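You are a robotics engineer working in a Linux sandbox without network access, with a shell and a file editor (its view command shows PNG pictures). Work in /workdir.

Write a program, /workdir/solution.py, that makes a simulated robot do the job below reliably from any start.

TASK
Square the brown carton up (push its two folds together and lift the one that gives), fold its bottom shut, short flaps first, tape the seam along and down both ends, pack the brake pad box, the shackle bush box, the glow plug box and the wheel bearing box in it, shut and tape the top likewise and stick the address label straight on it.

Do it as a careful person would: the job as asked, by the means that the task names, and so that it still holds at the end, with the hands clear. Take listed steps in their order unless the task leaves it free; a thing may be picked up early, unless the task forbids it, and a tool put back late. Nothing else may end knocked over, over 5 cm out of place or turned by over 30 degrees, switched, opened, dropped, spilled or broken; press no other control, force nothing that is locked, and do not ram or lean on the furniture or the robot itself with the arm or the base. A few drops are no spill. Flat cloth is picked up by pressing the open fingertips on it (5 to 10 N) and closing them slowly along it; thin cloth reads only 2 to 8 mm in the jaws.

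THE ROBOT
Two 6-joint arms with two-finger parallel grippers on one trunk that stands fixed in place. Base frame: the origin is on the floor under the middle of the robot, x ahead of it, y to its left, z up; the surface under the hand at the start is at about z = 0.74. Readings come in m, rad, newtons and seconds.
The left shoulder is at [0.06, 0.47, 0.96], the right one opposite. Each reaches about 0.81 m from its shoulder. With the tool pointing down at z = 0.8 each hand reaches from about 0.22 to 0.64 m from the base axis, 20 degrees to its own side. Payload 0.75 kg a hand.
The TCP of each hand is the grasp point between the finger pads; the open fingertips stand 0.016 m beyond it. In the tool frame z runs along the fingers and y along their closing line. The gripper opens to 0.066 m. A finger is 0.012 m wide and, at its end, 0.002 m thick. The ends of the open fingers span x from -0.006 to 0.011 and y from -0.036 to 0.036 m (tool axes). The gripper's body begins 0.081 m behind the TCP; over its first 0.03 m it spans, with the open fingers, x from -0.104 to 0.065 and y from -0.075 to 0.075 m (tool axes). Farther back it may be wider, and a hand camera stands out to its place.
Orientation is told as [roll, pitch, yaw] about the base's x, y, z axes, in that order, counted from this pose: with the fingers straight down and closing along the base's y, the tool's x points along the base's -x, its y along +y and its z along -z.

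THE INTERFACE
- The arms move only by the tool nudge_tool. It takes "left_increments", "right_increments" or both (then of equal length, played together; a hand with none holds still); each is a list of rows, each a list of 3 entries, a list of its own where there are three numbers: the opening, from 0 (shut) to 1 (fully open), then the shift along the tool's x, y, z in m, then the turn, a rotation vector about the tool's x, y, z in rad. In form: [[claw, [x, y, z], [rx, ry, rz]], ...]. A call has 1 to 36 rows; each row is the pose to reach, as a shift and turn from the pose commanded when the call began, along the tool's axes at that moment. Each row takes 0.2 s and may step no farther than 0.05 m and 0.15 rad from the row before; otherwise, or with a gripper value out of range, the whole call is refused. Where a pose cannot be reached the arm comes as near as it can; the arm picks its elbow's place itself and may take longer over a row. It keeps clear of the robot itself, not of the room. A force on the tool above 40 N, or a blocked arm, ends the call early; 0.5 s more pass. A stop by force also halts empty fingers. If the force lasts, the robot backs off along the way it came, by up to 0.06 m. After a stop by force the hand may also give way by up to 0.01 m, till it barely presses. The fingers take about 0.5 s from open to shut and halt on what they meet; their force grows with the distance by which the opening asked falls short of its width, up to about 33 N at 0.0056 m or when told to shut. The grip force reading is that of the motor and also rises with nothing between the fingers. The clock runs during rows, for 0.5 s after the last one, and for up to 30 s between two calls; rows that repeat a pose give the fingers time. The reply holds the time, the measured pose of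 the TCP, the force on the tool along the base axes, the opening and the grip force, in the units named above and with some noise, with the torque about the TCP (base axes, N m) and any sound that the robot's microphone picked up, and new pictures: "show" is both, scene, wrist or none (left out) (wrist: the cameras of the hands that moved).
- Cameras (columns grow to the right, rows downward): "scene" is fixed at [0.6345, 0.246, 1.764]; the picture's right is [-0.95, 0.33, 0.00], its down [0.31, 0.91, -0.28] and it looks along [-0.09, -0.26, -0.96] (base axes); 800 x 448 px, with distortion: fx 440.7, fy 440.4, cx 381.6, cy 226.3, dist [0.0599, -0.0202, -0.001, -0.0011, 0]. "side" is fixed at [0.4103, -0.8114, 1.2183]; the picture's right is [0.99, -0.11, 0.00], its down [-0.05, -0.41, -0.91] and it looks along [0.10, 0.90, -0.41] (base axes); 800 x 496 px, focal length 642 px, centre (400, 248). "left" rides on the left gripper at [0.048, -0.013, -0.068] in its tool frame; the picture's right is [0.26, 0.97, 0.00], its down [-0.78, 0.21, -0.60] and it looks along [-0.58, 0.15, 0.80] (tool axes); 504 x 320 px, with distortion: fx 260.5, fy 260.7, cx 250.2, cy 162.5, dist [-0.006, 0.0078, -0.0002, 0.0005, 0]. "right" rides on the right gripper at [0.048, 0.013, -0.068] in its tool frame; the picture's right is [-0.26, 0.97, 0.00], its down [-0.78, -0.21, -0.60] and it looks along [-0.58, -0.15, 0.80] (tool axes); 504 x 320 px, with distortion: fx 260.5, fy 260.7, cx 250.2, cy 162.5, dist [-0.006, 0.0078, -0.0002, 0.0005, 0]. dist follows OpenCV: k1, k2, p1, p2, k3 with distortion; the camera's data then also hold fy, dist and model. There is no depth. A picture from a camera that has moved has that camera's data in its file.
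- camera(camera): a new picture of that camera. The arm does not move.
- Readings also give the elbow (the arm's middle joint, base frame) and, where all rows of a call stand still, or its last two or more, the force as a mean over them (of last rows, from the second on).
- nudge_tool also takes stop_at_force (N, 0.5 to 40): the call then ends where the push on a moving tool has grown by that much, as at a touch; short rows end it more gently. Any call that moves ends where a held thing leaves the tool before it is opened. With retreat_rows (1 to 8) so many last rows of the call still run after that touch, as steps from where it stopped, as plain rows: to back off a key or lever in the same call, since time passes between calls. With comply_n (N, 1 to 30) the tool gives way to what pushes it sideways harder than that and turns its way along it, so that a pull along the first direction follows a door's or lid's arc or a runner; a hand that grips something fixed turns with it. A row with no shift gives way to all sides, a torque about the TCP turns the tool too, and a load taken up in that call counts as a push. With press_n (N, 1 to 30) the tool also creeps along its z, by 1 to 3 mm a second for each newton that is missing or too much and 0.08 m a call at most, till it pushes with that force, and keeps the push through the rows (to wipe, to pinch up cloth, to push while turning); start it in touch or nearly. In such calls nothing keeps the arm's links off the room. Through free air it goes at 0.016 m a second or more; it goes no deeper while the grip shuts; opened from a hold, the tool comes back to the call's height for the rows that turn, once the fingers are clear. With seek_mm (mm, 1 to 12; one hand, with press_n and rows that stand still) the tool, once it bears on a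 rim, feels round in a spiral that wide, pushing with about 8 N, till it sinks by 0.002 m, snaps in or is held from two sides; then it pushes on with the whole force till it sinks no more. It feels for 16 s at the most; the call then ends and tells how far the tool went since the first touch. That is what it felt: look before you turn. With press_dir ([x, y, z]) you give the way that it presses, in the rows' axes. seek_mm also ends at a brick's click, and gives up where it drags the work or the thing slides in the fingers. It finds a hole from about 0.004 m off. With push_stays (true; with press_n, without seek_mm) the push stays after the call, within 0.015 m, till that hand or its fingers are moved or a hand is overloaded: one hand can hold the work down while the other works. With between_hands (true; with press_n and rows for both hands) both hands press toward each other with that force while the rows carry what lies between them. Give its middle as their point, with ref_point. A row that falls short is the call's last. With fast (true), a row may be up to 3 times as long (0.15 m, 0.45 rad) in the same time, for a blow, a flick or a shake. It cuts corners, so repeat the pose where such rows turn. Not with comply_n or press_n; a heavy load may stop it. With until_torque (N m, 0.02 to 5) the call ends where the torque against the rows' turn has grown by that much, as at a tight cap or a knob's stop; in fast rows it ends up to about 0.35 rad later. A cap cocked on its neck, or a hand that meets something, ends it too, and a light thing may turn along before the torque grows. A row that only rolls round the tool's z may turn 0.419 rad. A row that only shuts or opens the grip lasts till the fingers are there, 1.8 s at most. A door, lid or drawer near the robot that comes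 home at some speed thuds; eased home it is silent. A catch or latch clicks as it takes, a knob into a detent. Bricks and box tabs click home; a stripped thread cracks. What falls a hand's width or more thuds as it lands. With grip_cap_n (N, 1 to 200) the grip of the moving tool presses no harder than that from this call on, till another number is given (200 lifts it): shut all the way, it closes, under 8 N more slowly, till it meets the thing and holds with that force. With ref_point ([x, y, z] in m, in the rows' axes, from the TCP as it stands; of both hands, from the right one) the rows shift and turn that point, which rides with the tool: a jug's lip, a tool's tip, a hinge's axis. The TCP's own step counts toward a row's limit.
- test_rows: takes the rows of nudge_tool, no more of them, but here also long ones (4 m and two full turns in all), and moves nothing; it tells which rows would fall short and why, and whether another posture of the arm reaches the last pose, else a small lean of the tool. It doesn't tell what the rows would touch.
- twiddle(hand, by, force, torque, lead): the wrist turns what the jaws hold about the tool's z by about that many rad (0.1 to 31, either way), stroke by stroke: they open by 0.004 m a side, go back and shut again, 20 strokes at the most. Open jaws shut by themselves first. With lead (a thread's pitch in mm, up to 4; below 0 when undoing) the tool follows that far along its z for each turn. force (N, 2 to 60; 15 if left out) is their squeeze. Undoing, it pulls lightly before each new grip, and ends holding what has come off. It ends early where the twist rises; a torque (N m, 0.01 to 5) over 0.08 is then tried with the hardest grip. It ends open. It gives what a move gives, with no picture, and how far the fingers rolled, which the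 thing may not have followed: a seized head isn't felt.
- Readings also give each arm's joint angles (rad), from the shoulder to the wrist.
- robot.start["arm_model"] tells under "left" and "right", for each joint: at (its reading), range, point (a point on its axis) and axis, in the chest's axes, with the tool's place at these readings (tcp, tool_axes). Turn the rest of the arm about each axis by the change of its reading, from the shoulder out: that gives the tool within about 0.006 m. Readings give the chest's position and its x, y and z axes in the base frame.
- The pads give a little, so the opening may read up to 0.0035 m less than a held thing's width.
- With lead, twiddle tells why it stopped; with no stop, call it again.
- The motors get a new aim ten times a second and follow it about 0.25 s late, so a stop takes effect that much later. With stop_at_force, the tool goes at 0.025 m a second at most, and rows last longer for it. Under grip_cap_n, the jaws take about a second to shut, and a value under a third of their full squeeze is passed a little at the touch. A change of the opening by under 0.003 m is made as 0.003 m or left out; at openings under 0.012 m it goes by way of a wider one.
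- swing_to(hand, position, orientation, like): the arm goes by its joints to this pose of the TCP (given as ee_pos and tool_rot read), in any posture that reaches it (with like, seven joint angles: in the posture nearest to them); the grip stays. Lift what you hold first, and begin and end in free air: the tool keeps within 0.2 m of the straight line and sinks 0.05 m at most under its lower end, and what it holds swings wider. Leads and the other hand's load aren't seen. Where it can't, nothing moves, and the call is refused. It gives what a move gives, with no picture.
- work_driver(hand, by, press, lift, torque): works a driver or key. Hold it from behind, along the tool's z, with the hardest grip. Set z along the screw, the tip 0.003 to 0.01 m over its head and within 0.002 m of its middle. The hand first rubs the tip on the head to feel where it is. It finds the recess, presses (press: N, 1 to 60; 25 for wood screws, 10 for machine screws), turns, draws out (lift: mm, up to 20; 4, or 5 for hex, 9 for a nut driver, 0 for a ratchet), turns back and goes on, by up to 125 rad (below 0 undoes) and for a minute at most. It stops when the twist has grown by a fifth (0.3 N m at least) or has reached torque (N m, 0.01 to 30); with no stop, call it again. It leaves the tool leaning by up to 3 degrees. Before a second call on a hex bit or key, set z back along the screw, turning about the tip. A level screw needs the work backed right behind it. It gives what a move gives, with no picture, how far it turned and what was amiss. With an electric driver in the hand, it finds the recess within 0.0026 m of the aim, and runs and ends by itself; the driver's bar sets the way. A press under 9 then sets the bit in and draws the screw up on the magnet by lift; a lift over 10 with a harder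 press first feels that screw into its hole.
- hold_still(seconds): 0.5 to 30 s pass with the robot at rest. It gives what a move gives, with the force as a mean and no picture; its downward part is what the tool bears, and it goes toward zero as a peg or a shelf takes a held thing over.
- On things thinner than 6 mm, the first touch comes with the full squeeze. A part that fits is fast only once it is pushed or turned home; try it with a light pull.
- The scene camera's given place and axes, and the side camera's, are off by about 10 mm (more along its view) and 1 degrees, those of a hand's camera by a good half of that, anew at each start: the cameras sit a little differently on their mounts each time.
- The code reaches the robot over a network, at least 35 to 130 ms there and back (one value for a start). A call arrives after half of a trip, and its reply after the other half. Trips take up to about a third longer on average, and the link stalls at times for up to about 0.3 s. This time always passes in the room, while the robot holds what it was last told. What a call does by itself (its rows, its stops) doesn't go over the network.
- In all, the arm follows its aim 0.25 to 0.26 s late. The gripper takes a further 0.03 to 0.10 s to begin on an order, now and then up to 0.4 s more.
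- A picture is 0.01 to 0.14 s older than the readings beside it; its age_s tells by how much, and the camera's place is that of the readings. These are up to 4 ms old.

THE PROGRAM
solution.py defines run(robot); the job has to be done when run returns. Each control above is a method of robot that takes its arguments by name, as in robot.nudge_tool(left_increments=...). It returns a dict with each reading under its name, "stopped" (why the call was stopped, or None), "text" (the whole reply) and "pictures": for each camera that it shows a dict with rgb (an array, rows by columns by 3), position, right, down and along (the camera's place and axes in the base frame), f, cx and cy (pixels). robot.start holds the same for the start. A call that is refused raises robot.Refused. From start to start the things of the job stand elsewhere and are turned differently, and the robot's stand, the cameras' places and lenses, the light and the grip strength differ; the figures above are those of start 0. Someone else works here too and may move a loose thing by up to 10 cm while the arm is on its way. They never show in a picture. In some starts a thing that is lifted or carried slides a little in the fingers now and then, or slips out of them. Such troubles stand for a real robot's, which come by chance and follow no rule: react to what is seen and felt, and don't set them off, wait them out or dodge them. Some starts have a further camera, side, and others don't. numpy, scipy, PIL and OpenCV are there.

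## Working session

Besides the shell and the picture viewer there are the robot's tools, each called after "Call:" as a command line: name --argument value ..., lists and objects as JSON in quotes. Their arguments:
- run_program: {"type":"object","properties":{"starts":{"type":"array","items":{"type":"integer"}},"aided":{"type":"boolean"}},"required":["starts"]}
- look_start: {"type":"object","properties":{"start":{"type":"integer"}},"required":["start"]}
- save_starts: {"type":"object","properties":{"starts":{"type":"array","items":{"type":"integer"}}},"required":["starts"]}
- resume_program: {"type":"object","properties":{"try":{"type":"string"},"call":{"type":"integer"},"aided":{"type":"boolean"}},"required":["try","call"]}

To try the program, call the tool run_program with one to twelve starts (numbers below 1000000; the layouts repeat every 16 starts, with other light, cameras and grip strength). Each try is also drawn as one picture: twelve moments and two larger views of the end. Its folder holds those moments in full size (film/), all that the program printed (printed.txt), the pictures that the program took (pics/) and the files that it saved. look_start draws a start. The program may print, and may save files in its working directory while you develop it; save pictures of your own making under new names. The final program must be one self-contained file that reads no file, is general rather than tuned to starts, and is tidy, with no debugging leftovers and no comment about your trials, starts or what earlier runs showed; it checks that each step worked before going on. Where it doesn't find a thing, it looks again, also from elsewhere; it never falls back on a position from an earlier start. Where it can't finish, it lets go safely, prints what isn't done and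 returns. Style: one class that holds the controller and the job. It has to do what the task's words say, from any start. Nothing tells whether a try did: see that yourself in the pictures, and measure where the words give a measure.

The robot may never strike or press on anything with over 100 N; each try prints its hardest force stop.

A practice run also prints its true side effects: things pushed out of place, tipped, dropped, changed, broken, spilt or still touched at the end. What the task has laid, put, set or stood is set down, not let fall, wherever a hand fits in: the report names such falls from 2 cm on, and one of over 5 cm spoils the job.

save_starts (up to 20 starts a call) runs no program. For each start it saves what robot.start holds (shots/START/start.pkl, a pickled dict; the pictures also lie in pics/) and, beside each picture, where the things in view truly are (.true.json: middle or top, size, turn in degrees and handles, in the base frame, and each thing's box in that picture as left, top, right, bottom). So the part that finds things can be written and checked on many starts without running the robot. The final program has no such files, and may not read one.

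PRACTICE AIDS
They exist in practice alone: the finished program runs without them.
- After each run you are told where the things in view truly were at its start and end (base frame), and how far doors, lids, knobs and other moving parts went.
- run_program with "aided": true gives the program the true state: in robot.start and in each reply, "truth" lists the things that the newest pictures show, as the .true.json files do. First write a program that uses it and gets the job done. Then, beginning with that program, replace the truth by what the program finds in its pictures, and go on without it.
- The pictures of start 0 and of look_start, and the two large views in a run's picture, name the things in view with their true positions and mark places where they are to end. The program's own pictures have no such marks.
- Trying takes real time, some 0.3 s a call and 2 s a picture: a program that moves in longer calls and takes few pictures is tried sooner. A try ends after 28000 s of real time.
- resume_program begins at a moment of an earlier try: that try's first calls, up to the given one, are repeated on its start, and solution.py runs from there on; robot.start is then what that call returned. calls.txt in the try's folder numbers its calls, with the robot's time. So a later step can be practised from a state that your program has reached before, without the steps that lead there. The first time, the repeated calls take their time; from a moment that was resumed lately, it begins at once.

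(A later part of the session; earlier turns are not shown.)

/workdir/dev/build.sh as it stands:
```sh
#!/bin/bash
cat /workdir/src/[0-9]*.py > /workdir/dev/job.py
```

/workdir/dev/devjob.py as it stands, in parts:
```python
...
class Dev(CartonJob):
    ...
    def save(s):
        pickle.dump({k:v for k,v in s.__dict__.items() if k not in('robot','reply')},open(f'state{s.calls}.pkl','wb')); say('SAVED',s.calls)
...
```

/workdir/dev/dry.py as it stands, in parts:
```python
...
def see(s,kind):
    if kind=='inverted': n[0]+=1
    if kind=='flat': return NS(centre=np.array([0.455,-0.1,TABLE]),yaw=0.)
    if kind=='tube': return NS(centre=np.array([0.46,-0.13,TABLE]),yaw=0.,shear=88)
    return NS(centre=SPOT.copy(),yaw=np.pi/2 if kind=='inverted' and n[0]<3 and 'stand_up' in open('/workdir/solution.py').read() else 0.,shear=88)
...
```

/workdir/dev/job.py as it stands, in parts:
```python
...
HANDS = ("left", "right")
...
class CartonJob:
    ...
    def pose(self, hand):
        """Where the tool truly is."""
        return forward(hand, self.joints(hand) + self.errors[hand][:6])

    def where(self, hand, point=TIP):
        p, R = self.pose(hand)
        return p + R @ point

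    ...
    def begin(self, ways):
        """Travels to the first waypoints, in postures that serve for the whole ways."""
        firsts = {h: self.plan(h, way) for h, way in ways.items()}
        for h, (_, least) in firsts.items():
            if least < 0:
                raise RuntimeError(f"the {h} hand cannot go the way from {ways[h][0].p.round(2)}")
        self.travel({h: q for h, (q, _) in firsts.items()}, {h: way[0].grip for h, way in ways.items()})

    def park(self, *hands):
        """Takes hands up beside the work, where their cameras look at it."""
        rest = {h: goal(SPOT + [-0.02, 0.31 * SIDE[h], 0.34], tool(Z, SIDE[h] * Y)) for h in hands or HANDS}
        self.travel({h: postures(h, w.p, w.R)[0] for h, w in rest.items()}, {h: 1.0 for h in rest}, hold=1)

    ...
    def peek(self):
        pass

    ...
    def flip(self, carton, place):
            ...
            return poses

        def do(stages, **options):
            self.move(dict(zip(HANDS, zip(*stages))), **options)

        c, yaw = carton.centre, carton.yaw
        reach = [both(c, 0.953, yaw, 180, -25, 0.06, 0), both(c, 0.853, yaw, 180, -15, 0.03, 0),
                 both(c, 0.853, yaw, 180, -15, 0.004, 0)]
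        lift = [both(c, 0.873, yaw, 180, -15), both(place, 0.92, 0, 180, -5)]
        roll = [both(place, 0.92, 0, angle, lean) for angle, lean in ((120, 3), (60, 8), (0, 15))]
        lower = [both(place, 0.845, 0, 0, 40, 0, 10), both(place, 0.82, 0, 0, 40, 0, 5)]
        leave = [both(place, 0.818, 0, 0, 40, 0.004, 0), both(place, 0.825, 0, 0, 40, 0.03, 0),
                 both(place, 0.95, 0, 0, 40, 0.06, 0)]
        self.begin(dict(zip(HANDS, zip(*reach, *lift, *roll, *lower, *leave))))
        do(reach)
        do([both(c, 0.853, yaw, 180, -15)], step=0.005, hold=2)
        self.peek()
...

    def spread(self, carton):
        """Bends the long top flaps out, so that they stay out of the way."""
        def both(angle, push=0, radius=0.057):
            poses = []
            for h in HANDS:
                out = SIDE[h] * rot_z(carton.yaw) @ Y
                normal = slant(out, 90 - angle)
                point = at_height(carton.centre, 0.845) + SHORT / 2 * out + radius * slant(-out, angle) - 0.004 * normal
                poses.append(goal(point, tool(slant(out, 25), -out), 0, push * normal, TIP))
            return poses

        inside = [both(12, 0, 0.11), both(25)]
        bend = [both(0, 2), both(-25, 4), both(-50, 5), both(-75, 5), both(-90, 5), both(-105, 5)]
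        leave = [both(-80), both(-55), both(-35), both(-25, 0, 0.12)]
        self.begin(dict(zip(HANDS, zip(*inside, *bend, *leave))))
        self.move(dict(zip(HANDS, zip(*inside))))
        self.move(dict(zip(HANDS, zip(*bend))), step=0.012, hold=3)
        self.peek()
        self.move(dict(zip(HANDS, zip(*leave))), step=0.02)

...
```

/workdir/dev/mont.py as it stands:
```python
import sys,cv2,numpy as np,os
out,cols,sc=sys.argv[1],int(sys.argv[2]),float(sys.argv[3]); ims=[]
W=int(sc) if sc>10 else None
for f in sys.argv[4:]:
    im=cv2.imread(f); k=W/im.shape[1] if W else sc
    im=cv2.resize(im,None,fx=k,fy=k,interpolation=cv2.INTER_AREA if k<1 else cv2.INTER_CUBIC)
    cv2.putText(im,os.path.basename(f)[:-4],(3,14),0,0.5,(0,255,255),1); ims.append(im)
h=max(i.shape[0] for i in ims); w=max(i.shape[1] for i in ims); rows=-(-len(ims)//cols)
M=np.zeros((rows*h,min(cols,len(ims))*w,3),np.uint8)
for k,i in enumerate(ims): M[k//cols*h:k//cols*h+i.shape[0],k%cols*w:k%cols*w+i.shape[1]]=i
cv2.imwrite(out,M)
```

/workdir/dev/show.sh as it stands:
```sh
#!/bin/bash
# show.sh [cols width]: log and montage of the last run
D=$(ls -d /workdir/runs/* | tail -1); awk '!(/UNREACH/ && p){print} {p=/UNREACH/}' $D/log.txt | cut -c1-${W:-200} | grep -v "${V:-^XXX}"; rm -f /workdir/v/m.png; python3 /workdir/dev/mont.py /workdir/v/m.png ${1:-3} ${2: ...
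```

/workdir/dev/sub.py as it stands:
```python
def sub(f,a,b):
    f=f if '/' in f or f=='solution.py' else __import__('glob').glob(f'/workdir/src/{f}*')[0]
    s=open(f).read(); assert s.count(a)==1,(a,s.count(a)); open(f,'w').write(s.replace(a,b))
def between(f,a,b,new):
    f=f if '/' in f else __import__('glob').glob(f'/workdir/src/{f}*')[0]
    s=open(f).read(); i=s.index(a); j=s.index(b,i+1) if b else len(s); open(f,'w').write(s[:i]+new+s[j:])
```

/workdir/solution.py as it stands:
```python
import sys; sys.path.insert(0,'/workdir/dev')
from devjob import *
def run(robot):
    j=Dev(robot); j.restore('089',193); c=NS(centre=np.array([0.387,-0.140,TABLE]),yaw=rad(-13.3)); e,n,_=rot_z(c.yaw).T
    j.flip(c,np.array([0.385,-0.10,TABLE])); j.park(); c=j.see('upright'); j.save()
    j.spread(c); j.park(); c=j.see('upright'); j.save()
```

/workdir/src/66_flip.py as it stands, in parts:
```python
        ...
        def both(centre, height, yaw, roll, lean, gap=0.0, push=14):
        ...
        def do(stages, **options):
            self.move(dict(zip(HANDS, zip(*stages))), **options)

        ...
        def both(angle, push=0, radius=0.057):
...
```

Call:
resume_program --try "089_start12" --call 193 --aided true

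```text
start 12: the program ran to its end; ended at 422 s after 34 calls; force stops 0; side effects: none; picture: runs/092_start12/film.png
truly, at the start (base frame, m): brown carton middle [0.455, -0.025, 0.742], turned -90.0 degrees; brake pad box middle [0.33, 0.177, 0.759], turned -94.0 degrees; brown carton inside top [0.41, -0.025, 0.818], turned -90.0 degrees; shackle bush box middle [0.678, 0.224, 0.76], turned 68.0 degrees; glow plug box middle [0.415, 0.177, 0.752], turned -91.0 degrees; wheel bearing box middle [0.542, 0.268, 0.751], turned 94.0 degrees; address label middle [0.39, 0.317, 0.815], turned -90.0 degrees; brown carton front bottom flap middle [0.366, -0.025, 0.742], turned to 0.0 degrees (shut 90.0, open 0.0); brown carton left bottom flap middle [0.37, 0.01, 0.748], turned to 0.0 degrees (shut 90.0, open 0.0); brown carton back bottom flap middle [0.366, -0.175, 0.751], turned to 0.0 degrees (shut 90.0, open 0.0); brown carton left wall middle [0.455, 0.01, 0.748], turned to 2.0 degrees (shut 90.0, open 0.0); brown carton back wall middle [0.455, -0.175, 0.751], turned to 178.0 degrees (shut 90.0, open 0.0); brown carton right bottom flap middle [0.37, -0.21, 0.744], turned to -0.0 degrees (shut 90.0, open 0.0); brown carton right wall middle [0.455, -0.21, 0.744], turned to 2.0 degrees (shut 90.0, open 0.0); brown carton left top flap middle [0.54, 0.01, 0.748], turned to 0.0 degrees (shut 90.0, open 0.0); brown carton front top flap middle [0.544, -0.025, 0.742], turned to 0.0 degrees (shut 90.0, open 0.0)
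truly, at the end (base frame, m): brown carton middle [0.394, -0.184, 0.792], turned -180.0 degrees; brake pad box middle [0.33, 0.177, 0.759], turned -94.0 degrees; brown carton inside top [0.394, -0.107, 0.748], turned -180.0 degrees; shackle bush box middle [0.678, 0.224, 0.76], turned 68.0 degrees; glow plug box middle [0.415, 0.177, 0.752], turned -91.0 degrees; wheel bearing box middle [0.542, 0.268, 0.751], turned 94.0 degrees; address label middle [0.39, 0.317, 0.815], turned -90.0 degrees; brown carton back top flap middle [0.388, 0.001, 0.865], turned to -54.0 degrees (shut 90.0, open 0.0); brown carton front top flap middle [0.394, -0.215, 0.865], turned to -54.9 degrees (shut 90.0, open 0.0); seventeen millimetre socket middle [0.317, -0.479, 0.76], turned -90.0 degrees; fifteen millimetre socket middle [0.317, -0.535, 0.76], turned -90.0 degrees; red tape gun middle [0.463, -0.385, 0.769], turned 0.0 degrees; label feeder middle [0.416, 0.317, 0.777], turned -90.0 degrees; nineteen millimetre socket middle [0.317, -0.591, 0.761], turned -90.0 degrees; brown carton back wall middle [0.388, -0.03, 0.792], turned to 92.6 degrees (shut 90.0, open 0.0); brown carton right top flap middle [0.279, -0.107, 0.877], turned to 0.1 degrees (shut 90.0, open 0.0)
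truly, parts that move: brown carton front bottom flap turns from 90 (shut) to 0 (open) degrees: 0 at the start, 0 to 90.2 on the way, 90.2 at the end; brown carton left bottom flap turns from 90 (shut) to 0 (open) degrees: 0 at the start, 0 to 90 on the way, 89.9 at the end; brown carton back bottom flap turns from 90 (shut) to 0 (open) degrees: 0 at the start, 0 to 90.3 on the way, 90.1 at the end; brown carton left wall turns from 90 (shut) to 0 (open) degrees: 2 at the start, 2 to 87.4 on the way, 87.4 at the end; brown carton back wall turns from 90 (shut) to 0 (open) degrees: 178 at the start, 92.6 to 178 on the way, 92.6 at the end; brown carton right bottom flap turns from 90 (shut) to 0 (open) degrees: -0 at the start, -0 to 90 on the way, 89.9 at the end; brown carton right wall turns from 90 (shut) to 0 (open) degrees: 2 at the start, 2 to 87.4 on the way, 87.4 at the end; brown carton left top flap turns from 90 (shut) to 0 (open) degrees: 0 at the start, -0.1 to 0 on the way, -0.1 at the end
```

```bash
cd /workdir; V="run r\|park" W=170 bash dev/show.sh 4 450
```

```text
196 t365 flip l:[0.425,0.008,0.966] e[2,-4,4] F[-7,4,-2] o0.000 r:[0.35,-0.289,0.962] e[-2,0,-2] F[0,0,1] o0.066
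197 t367 flip l:[0.409,-0.044,0.867] e[-1,0,5] F[-6,6,1] o0.000 r:[0.364,-0.235,0.862] e[0,0,0] F[-3,-2,3] o0.066
198 t369 flip l:[0.411,-0.048,0.863] e[2,-1,1] F[-4,25,0] o0.000 r:[0.367,-0.233,0.861] e[2,-2,-1] F[-8,-19,3] o0.066
     carton [ 0.389 -0.142  0.866] long [ 0.97 -0.23 -0.  ] up [ 0.  0. -1.] shear 87.4 bb=90 fb=90 lb=90 rb=90 bt=1 ft=0 res 0.001
200 t371 flip l:[0.387,-0.006,0.931] e[2,-2,2] F[8,8,-2] o0.000 r:[0.386,-0.195,0.925] e[1,-2,-1] F[-3,-15,2] o0.066
202 t379 flip l:[0.383,-0.006,0.931] e[-2,-2,2] F[4,10,-2] o0.000 r:[0.385,-0.197,0.917] e[0,-1,-3] F[6,-14,-4] o0.066
     carton [ 0.383 -0.103  0.902] long [-1.  0. -0.] up [-0.    0.01  1.  ] shear 87.4 bb=90 fb=90 lb=90 rb=90 bt=1 ft=0 rt=-0 res 0.001
204 t381 flip l:[0.383,-0.007,0.854] e[-2,-3,0] F[-1,10,2] o0.000 r:[0.387,-0.198,0.851] e[2,-2,0] F[-4,-13,1] o0.066
     carton [ 0.384 -0.103  0.796] long [-1.    0.    0.03] up [0.03 0.   1.  ] shear 87.4 bb=90 fb=90 lb=90 rb=90 bt=1 ft=2 lt=-0 rt=0 res 0.001
206 t383 flip l:[0.39,-0.008,0.85] e[5,-3,21] F[-8,22,23] o0.000 r:[0.392,-0.199,0.845] e[7,-3,18] F[-12,-22,30] o0.066
     carton [ 0.391 -0.103  0.792] long [-1.    0.01 -0.  ] up [-0.  0.  1.] shear 87.4 bb=90 fb=90 lb=90 rb=90 bt=1 ft=2 lt=-0 rt=0 res 0.001
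208 t385 flip l:[0.384,0.05,0.961] e[-1,-5,1] F[0,0,-4] o0.000 r:[0.385,-0.257,0.955] e[0,-1,-2] F[0,1,-3] o0.066
     carton [ 0.393 -0.106  0.793] long [-1.    0.01  0.  ] up [ 0. -0.  1.] shear 87.4 bt=1 ft=2 lt=-0 rt=0 res 0.001
SAVED 215
217 t405 spread l:[0.395,-0.048,0.966] e[2,-3,1] F[-6,8,-2] o0.000 r:[0.392,-0.167,0.962] e[0,0,-2] F[-1,-1,1] o0.000
218 t406 spread l:[0.397,-0.051,0.91] e[3,-5,3] F[1,-2,4] o0.000 r:[0.392,-0.164,0.912] e[0,2,4] F[2,1,6] o0.000
219 t411 spread l:[0.393,0.033,0.847] e[-1,-4,0] F[0,-1,6] o0.000 r:[0.389,-0.246,0.844] e[-2,4,-3] F[0,3,6] o0.000
     carton [ 0.388 -0.107  0.792] long [-1. -0. -0.] up [-0. -0.  1.] shear 87.4 bb=90 fb=90 bt=-104 ft=-106 lt=-0 rt=0 res 0.001
221 t414 spread l:[0.394,0.026,0.97] e[0,-3,2] F[1,-1,-2] o0.000 r:[0.392,-0.241,0.969] e[1,0,1] F[0,0,-3] o0.000
     carton [ 0.391 -0.107  0.792] long [-1.  0. -0.] up [-0.  0.  1.] shear 87.4 bt=-54 ft=-55 rt=0 res 0.001
SAVED 227
```

View /workdir/v/m.png

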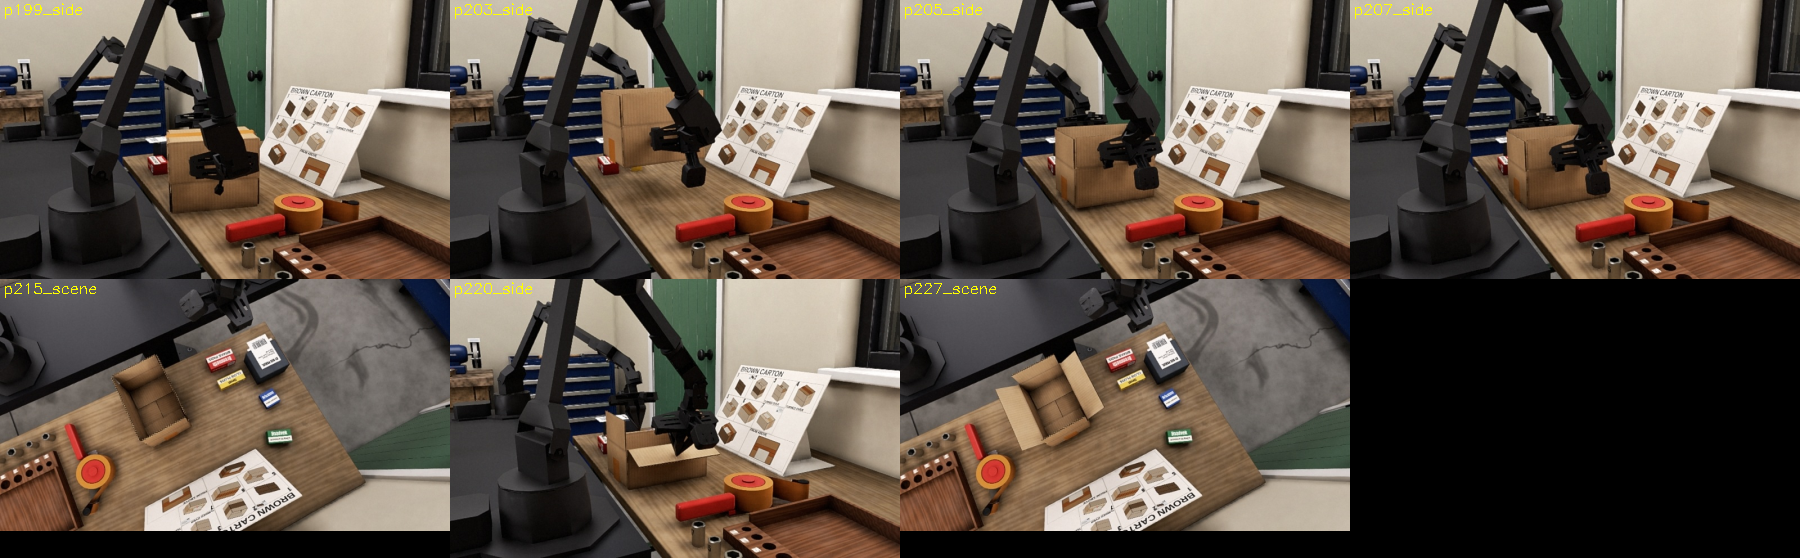

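```bash
cd /workdir; cp src/66_flip.py /tmp/66.bak; python3 - <<'E'
import sys; sys.path.insert(0,'/workdir/dev')
from sub import *
between('66','        do(lower[:1]','        do(leave)','''        for z, lean in ((0.90, 15), (0.88, 15), (0.88, 25), (0.88, 33), (0.88, 40), (0.86, 40), (0.845, 40)):
            do([both(place, z, 0, 0, lean)], step=0.012)
            self.peek()
        return
''')
between('./solution.py',"; j.park(); c=j.see",None,"\n")
E
bash dev/build.sh; python3 dev/dry.py; cp /tmp/66.bak src/66_flip.py
```

```text
dry ok 27
```

Call:
resume_program --try "089_start12" --call 193 --aided true

```text
start 12: the program ran to its end; ended at 388 s after 24 calls; force stops 0; side effects: carton is still touched; carton back is still touched; carton back top is still touched; carton front top is still touched; picture: runs/093_start12/film.png
truly, at the start (base frame, m): brown carton middle [0.455, -0.025, 0.742], turned -90.0 degrees; brake pad box middle [0.33, 0.177, 0.759], turned -94.0 degrees; brown carton inside top [0.41, -0.025, 0.818], turned -90.0 degrees; shackle bush box middle [0.678, 0.224, 0.76], turned 68.0 degrees; glow plug box middle [0.415, 0.177, 0.752], turned -91.0 degrees; wheel bearing box middle [0.542, 0.268, 0.751], turned 94.0 degrees; address label middle [0.39, 0.317, 0.815], turned -90.0 degrees; brown carton front bottom flap middle [0.366, -0.025, 0.742], turned to 0.0 degrees (shut 90.0, open 0.0); brown carton left bottom flap middle [0.37, 0.01, 0.748], turned to 0.0 degrees (shut 90.0, open 0.0); brown carton back bottom flap middle [0.366, -0.175, 0.751], turned to 0.0 degrees (shut 90.0, open 0.0); brown carton left wall middle [0.455, 0.01, 0.748], turned to 2.0 degrees (shut 90.0, open 0.0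); brown carton back wall middle [0.455, -0.175, 0.751], turned to 178.0 degrees (shut 90.0, open 0.0); brown carton right bottom flap middle [0.37, -0.21, 0.744], turned to -0.0 degrees (shut 90.0, open 0.0); brown carton right wall middle [0.455, -0.21, 0.744], turned to 2.0 degrees (shut 90.0, open 0.0); brown carton left top flap middle [0.54, 0.01, 0.748], turned to 0.0 degrees (shut 90.0, open 0.0); brown carton front top flap middle [0.544, -0.025, 0.742], turned to 0.0 degrees (shut 90.0, open 0.0)
truly, at the end (base frame, m): brown carton middle [0.39, -0.18, 0.795], turned -180.0 degrees; brake pad box middle [0.33, 0.177, 0.759], turned -94.0 degrees; brown carton inside top [0.389, -0.103, 0.75], turned -180.0 degrees; shackle bush box middle [0.678, 0.224, 0.76], turned 68.0 degrees; glow plug box middle [0.415, 0.177, 0.752], turned -91.0 degrees; wheel bearing box middle [0.542, 0.268, 0.751], turned 94.0 degrees; address label middle [0.39, 0.317, 0.815], turned -90.0 degrees; brown carton back top flap middle [0.386, -0.027, 0.884], turned to 0.6 degrees (shut 90.0, open 0.0); brown carton front top flap middle [0.392, -0.178, 0.884], turned to 2.7 degrees (shut 90.0, open 0.0); brown carton back wall middle [0.383, -0.027, 0.795], turned to 92.6 degrees (shut 90.0, open 0.0); brown carton front bottom flap middle [0.389, -0.142, 0.744], turned to 90.2 degrees (shut 90.0, open 0.0); brown carton back bottom flap middle [0.382, -0.065, 0.744], turned to 90.2 degrees (shut 90.0, open 0.0); brown carton right top flap middle [0.277, -0.104, 0.883], turned to 0.0 degrees (shut 90.0, open 0.0); brown carton right wall middle [0.275, -0.104, 0.798], turned to 87.4 degrees (shut 90.0, open 0.0); brown carton left top flap middle [0.501, -0.103, 0.877], turned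 to -0.0 degrees (shut 90.0, open 0.0); brown carton right bottom flap middle [0.312, -0.102, 0.75], turned to 89.9 degrees (shut 90.0, open 0.0)
truly, parts that move: brown carton front bottom flap turns from 90 (shut) to 0 (open) degrees: 0 at the start, 0 to 90.2 on the way, 90.2 at the end; brown carton left bottom flap turns from 90 (shut) to 0 (open) degrees: 0 at the start, 0 to 90 on the way, 89.9 at the end; brown carton back bottom flap turns from 90 (shut) to 0 (open) degrees: 0 at the start, 0 to 90.3 on the way, 90.2 at the end; brown carton left wall turns from 90 (shut) to 0 (open) degrees: 2 at the start, 2 to 87.4 on the way, 87.4 at the end; brown carton back wall turns from 90 (shut) to 0 (open) degrees: 178 at the start, 92.6 to 178 on the way, 92.6 at the end; brown carton right bottom flap turns from 90 (shut) to 0 (open) degrees: -0 at the start, -0 to 90 on the way, 89.9 at the end; brown carton right wall turns from 90 (shut) to 0 (open) degrees: 2 at the start, 2 to 87.4 on the way, 87.4 at the end; brown carton left top flap turns from 90 (shut) to 0 (open) degrees: 0 at the start, 0 to 0 on the way, -0 at the end
```

```bash
cd /workdir; V="run r\|park" W=170 bash dev/show.sh 4 450 | sed 's/shear.*//' | tail -16
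```

```text
202 t379 flip l:[0.384,-0.006,0.931] e[-1,-2,2] F[4,10,-2] o0.000 r:[0.385,-0.197,0.916] e[0,-1,-3] F[6,-14,-4] o0.066
     carton [ 0.383 -0.103  0.901] long [-1.  0. -0.] up [-0.    0.01  1.  ] 
204 t380 flip l:[0.385,-0.007,0.909] e[0,-2,0] F[0,15,2] o0.000 r:[0.385,-0.198,0.898] e[0,-2,-1] F[1,-18,2] o0.066
     carton [ 0.383 -0.104  0.882] long [-1.    0.01 -0.01] up [-0.01  0.03  1.  ] 
206 t382 flip l:[0.385,-0.007,0.888] e[0,-2,-1] F[1,17,2] o0.000 r:[0.386,-0.197,0.879] e[1,-1,-1] F[-4,-18,2] o0.066
     carton [ 0.383 -0.104  0.861] long [-1.    0.01  0.  ] up [0.   0.04 1.  ] 
208 t383 flip l:[0.384,-0.007,0.887] e[-1,-3,-2] F[0,14,1] o0.000 r:[0.388,-0.198,0.884] e[3,-1,2] F[0,-14,-4] o0.066
     carton [ 0.375 -0.102  0.827] long [-0.95  0.02  0.3 ] up [ 0.3  -0.02  0.95] 
210 t384 flip l:[0.384,-0.007,0.887] e[-1,-3,-2] F[0,14,1] o0.000 r:[0.387,-0.198,0.885] e[2,-1,1] F[0,-15,-2] o0.066
     carton [ 0.373 -0.102  0.826] long [-0.95  0.01  0.31] up [ 0.31 -0.03  0.95] 
212 t385 flip l:[0.384,-0.007,0.887] e[-1,-3,-2] F[-1,14,2] o0.000 r:[0.386,-0.198,0.887] e[1,-1,0] F[1,-15,-4] o0.066
     carton [ 0.372 -0.101  0.826] long [-0.95  0.01  0.3 ] up [ 0.3  -0.04  0.95] 
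214 t386 flip l:[0.385,-0.008,0.87] e[0,-3,0] F[1,14,3] o0.000 r:[0.385,-0.198,0.865] e[0,-2,-1] F[3,-14,3] o0.066
     carton [ 0.381 -0.102  0.809] long [-0.99  0.    0.13] up [ 0.13 -0.03  0.99] 
216 t387 flip l:[0.385,-0.008,0.853] e[0,-3,-1] F[0,13,4] o0.000 r:[0.387,-0.198,0.851] e[2,-2,-1] F[2,-16,2] o0.066
     carton [ 0.387 -0.103  0.795] long [-1.   -0.    0.03] up [0.03 0.   1.  ] 
```

```bash
cd /workdir; python3 - <<'E'
import sys; sys.path.insert(0,'/workdir/dev')
from sub import *
sub('66','push=14','push=17')
between('66','        lift = [','    def spread','''        lift = [both(c, 0.873, yaw, 180, -15), both(place, 0.92, 0, 180, -10)]
        roll = [both(place, 0.92, 0, angle, lean) for angle, lean in ((120, 4), (60, 16), (0, 28))]
        lower = [both(place, height, 0, 0, 36) for height in (0.845, 0.833, 0.822, 0.812)]
        self.begin(dict(zip(HANDS, zip(*reach, *lift, *roll, *lower))))
        do(reach)
        do([both(c, 0.853, yaw, 180, -15)], step=0.005, hold=2)
        do(lift, step=0.012, turn=0.03)
        self.peek()
        do(roll, turn=0.06)
        self.peek()
        for stage in lower:
            do([stage], step=0.007, turn=0.015)
            self.peek()
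            if min(self.pose(h)[0][2] - self.aim[h].p[2] for h in HANDS) > 0.003:
                break
        height = self.where("left")[2]
        do([both(place, height, 0, 0, 36, 0.004, 0), both(place, height + 0.005, 0, 0, 36, 0.03, 0),
            both(place, 0.95, 0, 0, 36, 0.06, 0)])

''')
open('solution.py','a').write("    j.park(); c=j.see('upright'); j.save()\n    j.spread(c); j.park(); c=j.see('upright'); j.save()\n")
E
bash dev/build.sh; python3 dev/dry.py
```

```text
dry ok 62
```

Call:
resume_program --try "089_start12" --call 193 --aided true

```text
start 12: the program ran to its end; ended at 428 s after 34 calls; force stops 0; side effects: none; picture: runs/094_start12/film.png
truly, at the start (base frame, m): brown carton middle [0.455, -0.025, 0.742], turned -90.0 degrees; brake pad box middle [0.33, 0.177, 0.759], turned -94.0 degrees; brown carton inside top [0.41, -0.025, 0.818], turned -90.0 degrees; shackle bush box middle [0.678, 0.224, 0.76], turned 68.0 degrees; glow plug box middle [0.415, 0.177, 0.752], turned -91.0 degrees; wheel bearing box middle [0.542, 0.268, 0.751], turned 94.0 degrees; address label middle [0.39, 0.317, 0.815], turned -90.0 degrees; brown carton front bottom flap middle [0.366, -0.025, 0.742], turned to 0.0 degrees (shut 90.0, open 0.0); brown carton left bottom flap middle [0.37, 0.01, 0.748], turned to 0.0 degrees (shut 90.0, open 0.0); brown carton back bottom flap middle [0.366, -0.175, 0.751], turned to 0.0 degrees (shut 90.0, open 0.0); brown carton left wall middle [0.455, 0.01, 0.748], turned to 2.0 degrees (shut 90.0, open 0.0); brown carton back wall middle [0.455, -0.175, 0.751], turned to 178.0 degrees (shut 90.0, open 0.0); brown carton right bottom flap middle [0.37, -0.21, 0.744], turned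 to -0.0 degrees (shut 90.0, open 0.0); brown carton right wall middle [0.455, -0.21, 0.744], turned to 2.0 degrees (shut 90.0, open 0.0); brown carton left top flap middle [0.54, 0.01, 0.748], turned to 0.0 degrees (shut 90.0, open 0.0); brown carton front top flap middle [0.544, -0.025, 0.742], turned to 0.0 degrees (shut 90.0, open 0.0)
truly, at the end (base frame, m): brown carton middle [0.398, -0.181, 0.792], turned -179.0 degrees; brake pad box middle [0.33, 0.177, 0.759], turned -94.0 degrees; brown carton inside top [0.397, -0.104, 0.748], turned -179.0 degrees; shackle bush box middle [0.678, 0.224, 0.76], turned 68.0 degrees; glow plug box middle [0.415, 0.177, 0.752], turned -91.0 degrees; wheel bearing box middle [0.542, 0.268, 0.751], turned 94.0 degrees; address label middle [0.39, 0.317, 0.815], turned -90.0 degrees; brown carton back top flap middle [0.389, 0.004, 0.866], turned to -54.0 degrees (shut 90.0, open 0.0); brown carton front top flap middle [0.399, -0.212, 0.865], turned to -54.7 degrees (shut 90.0, open 0.0); seventeen millimetre socket middle [0.317, -0.479, 0.76], turned -90.0 degrees; fifteen millimetre socket middle [0.317, -0.535, 0.76], turned -90.0 degrees; red tape gun middle [0.463, -0.385, 0.769], turned 0.0 degrees; label feeder middle [0.416, 0.317, 0.777], turned -90.0 degrees; brown carton back wall middle [0.389, -0.027, 0.792], turned to 92.6 degrees (shut 90.0, open 0.0); brown carton right top flap middle [0.282, -0.106, 0.877], turned to -0.0 degrees (shut 90.0, open 0.0); nineteen millimetre socket middle [0.317, -0.591, 0.761], turned -90.0 degrees
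truly, parts that move: brown carton front bottom flap turns from 90 (shut) to 0 (open) degrees: 0 at the start, 0 to 90.2 on the way, 90.1 at the end; brown carton left bottom flap turns from 90 (shut) to 0 (open) degrees: 0 at the start, 0 to 90 on the way, 89.9 at the end; brown carton back bottom flap turns from 90 (shut) to 0 (open) degrees: 0 at the start, 0 to 90.3 on the way, 90.1 at the end; brown carton left wall turns from 90 (shut) to 0 (open) degrees: 2 at the start, 2 to 87.4 on the way, 87.4 at the end; brown carton back wall turns from 90 (shut) to 0 (open) degrees: 178 at the start, 92.6 to 178 on the way, 92.6 at the end; brown carton right bottom flap turns from 90 (shut) to 0 (open) degrees: -0 at the start, -0 to 90 on the way, 89.8 at the end; brown carton right wall turns from 90 (shut) to 0 (open) degrees: 2 at the start, 2 to 87.4 on the way, 87.4 at the end; brown carton left top flap turns from 90 (shut) to 0 (open) degrees: 0 at the start, 0 to 0 on the way, -0 at the end
```

```bash
cd /workdir; V="run r\|park" W=170 bash dev/show.sh 4 450 | sed 's/shear 87.4//'
```

```text
196 t366 flip l:[0.424,0.007,0.966] e[1,-4,4] F[-7,4,-2] o0.000 r:[0.35,-0.289,0.961] e[-2,0,-3] F[1,0,0] o0.066
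197 t367 flip l:[0.409,-0.044,0.867] e[-1,0,5] F[-6,6,1] o0.000 r:[0.365,-0.235,0.861] e[0,0,0] F[-3,-2,3] o0.066
198 t369 flip l:[0.411,-0.048,0.862] e[2,-1,0] F[-3,28,1] o0.000 r:[0.367,-0.233,0.861] e[2,-2,-1] F[-9,-22,4] o0.066
199 t372 flip l:[0.388,-0.006,0.927] e[3,-1,-2] F[8,10,-3] o0.000 r:[0.387,-0.195,0.927] e[2,-1,0] F[-4,-18,2] o0.066
     carton [ 0.387 -0.102  0.929] long [1. 0. 0.] up [ 0.   -0.07 -1.  ]  bb=90 fb=90 lb=90 rb=90 bt=1 ft=0 res 0.001
202 t384 flip l:[0.383,-0.008,0.928] e[-2,-3,-1] F[4,15,-2] o0.000 r:[0.387,-0.199,0.922] e[2,-2,-1] F[7,-19,-2] o0.066
     carton [ 0.372 -0.105  0.888] long [-0.88  0.02  0.47] up [0.47 0.03 0.88]  bb=90 fb=90 lb=90 rb=90 bt=1 ft=0 rt=-0 res 0.001
204 t387 flip l:[0.384,-0.008,0.855] e[-1,-4,1] F[1,15,2] o0.000 r:[0.387,-0.2,0.849] e[2,-3,-2] F[-3,-20,1] o0.066
     carton [ 0.395 -0.104  0.797] long [-1.    0.01  0.  ] up [ 0.   -0.01  1.  ]  bb=90 fb=90 lb=90 rb=90 bt=1 ft=0 lt=-0 rt=-0 res 0.001
206 t389 flip l:[0.385,-0.008,0.85] e[0,-4,8] F[-3,27,13] o0.000 r:[0.388,-0.199,0.845] e[3,-2,6] F[-8,-32,17] o0.066
     carton [ 0.396 -0.104  0.792] long [-1.    0.01 -0.  ] up [-0.  0.  1.]  bb=90 fb=90 lb=90 rb=90 bt=1 ft=0 lt=-0 rt=-0 res 0.001
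208 t391 flip l:[0.386,0.052,0.96] e[1,-4,1] F[0,0,-3] o0.000 r:[0.387,-0.258,0.955] e[2,-1,-1] F[-1,0,-4] o0.066
     carton [ 0.394 -0.103  0.793] long [-1. -0. -0.] up [-0. -0.  1.]  bt=1 ft=0 lt=-0 rt=-0 res 0.001
SAVED 215
217 t411 spread l:[0.397,-0.046,0.966] e[2,-3,2] F[-6,8,-2] o0.000 r:[0.397,-0.162,0.966] e[3,2,2] F[-1,-1,1] o0.000
218 t412 spread l:[0.398,-0.048,0.91] e[3,-5,3] F[2,-2,4] o0.000 r:[0.395,-0.162,0.912] e[0,2,4] F[1,1,5] o0.000
219 t417 spread l:[0.393,0.036,0.847] e[-1,-4,0] F[0,-1,6] o0.000 r:[0.393,-0.243,0.845] e[-2,4,-2] F[0,2,6] o0.000
     carton [ 0.39  -0.104  0.792] long [-1.   -0.01  0.  ] up [0. 0. 1.]  bb=90 fb=90 rb=90 bt=-104 ft=-105 lt=-0 rt=-0 res 0.001
221 t419 spread l:[0.394,0.029,0.97] e[0,-3,2] F[1,-1,-2] o0.000 r:[0.395,-0.238,0.969] e[1,0,1] F[0,0,-3] o0.000
     carton [ 0.394 -0.104  0.793] long [-1.   -0.01  0.  ] up [ 0. -0.  1.]  bt=-54 ft=-55 rt=-0 res 0.001
SAVED 227
```

```bash
cd /workdir; ls; ls src dev runs | head -150; wc -l src/*.py dev/*.py
```

```text
dev
pics
runs
shots
solution.py
src
start0
v
dev:
__pycache__
base0.py
build.sh
cal.py
core.py
crop.py
design.py
devjob.py
dry.py
fitarm.py
fric.py
job.py
lay.py
mont.py
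plot.py
rect.py
sfm.py
show.sh
steps.py
sub.py
t.py
top.py

runs:
002_start0
003_start0
004_start0
005_start0
006_start0
007_start0
008_start0
009_start0
010_start0
011_start0
012_start12
012_start14
013_start0
014_start12
015_start12
016_start12
017_start12
018_start12
019_start0
020_start0
021_start0
022_start0
023_start0
024_start0
025_start12
026_start0
027_start12
028_start12
029_start12
030_start12
031_start21
031_start3
032_start21
032_start3
033_start12
034_start12
035_start12
036_start12
037_start12
038_start12
039_start12
040_start12
041_start12
042_start12
043_start12
044_start12
045_start12
046_start12
047_start12
048_start12
049_start12
050_start12
051_start12
052_start12
053_start12
054_start12
055_start12
056_start12
057_start12
058_start12
059_start12
060_start12
061_start12
062_start12
063_start12
064_start12
065_start12
066_start12
067_start12
068_start12
069_start12
070_start12
071_start12
072_start12
073_start12
074_start12
075_start12
076_start12
077_start12
078_start12
079_start12
080_start12
081_start0
081_start11
081_start12
081_start25
081_start4
081_start7
082_start12
083_start12
084_start12
085_start12
086_start12
087_start12
088_start12
089_start12
090_start12
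091_start12
092_start12
093_start12
094_start12

src:
00_head.py
10_math.py
20_calib.py
40_control.py
60_square.py
62_flaps.py
64_tape.py
66_flip.py
    54 src/00_head.py
   150 src/10_math.py
    96 src/20_calib.py
   197 src/40_control.py
    79 src/60_square.py
    56 src/62_flaps.py
   101 src/64_tape.py
    74 src/66_flip.py
    35 dev/base0.py
    73 dev/cal.py
   247 dev/core.py
     8 dev/crop.py
    51 dev/design.py
    87 dev/devjob.py
    42 dev/dry.py
    25 dev/fitarm.py
    28 dev/fric.py
   807 dev/job.py
    26 dev/lay.py
    11 dev/mont.py
    10 dev/plot.py
    15 dev/rect.py
    54 dev/sfm.py
   255 dev/steps.py
     6 dev/sub.py
     9 dev/t.py
    19 dev/top.py
  2615 total
```

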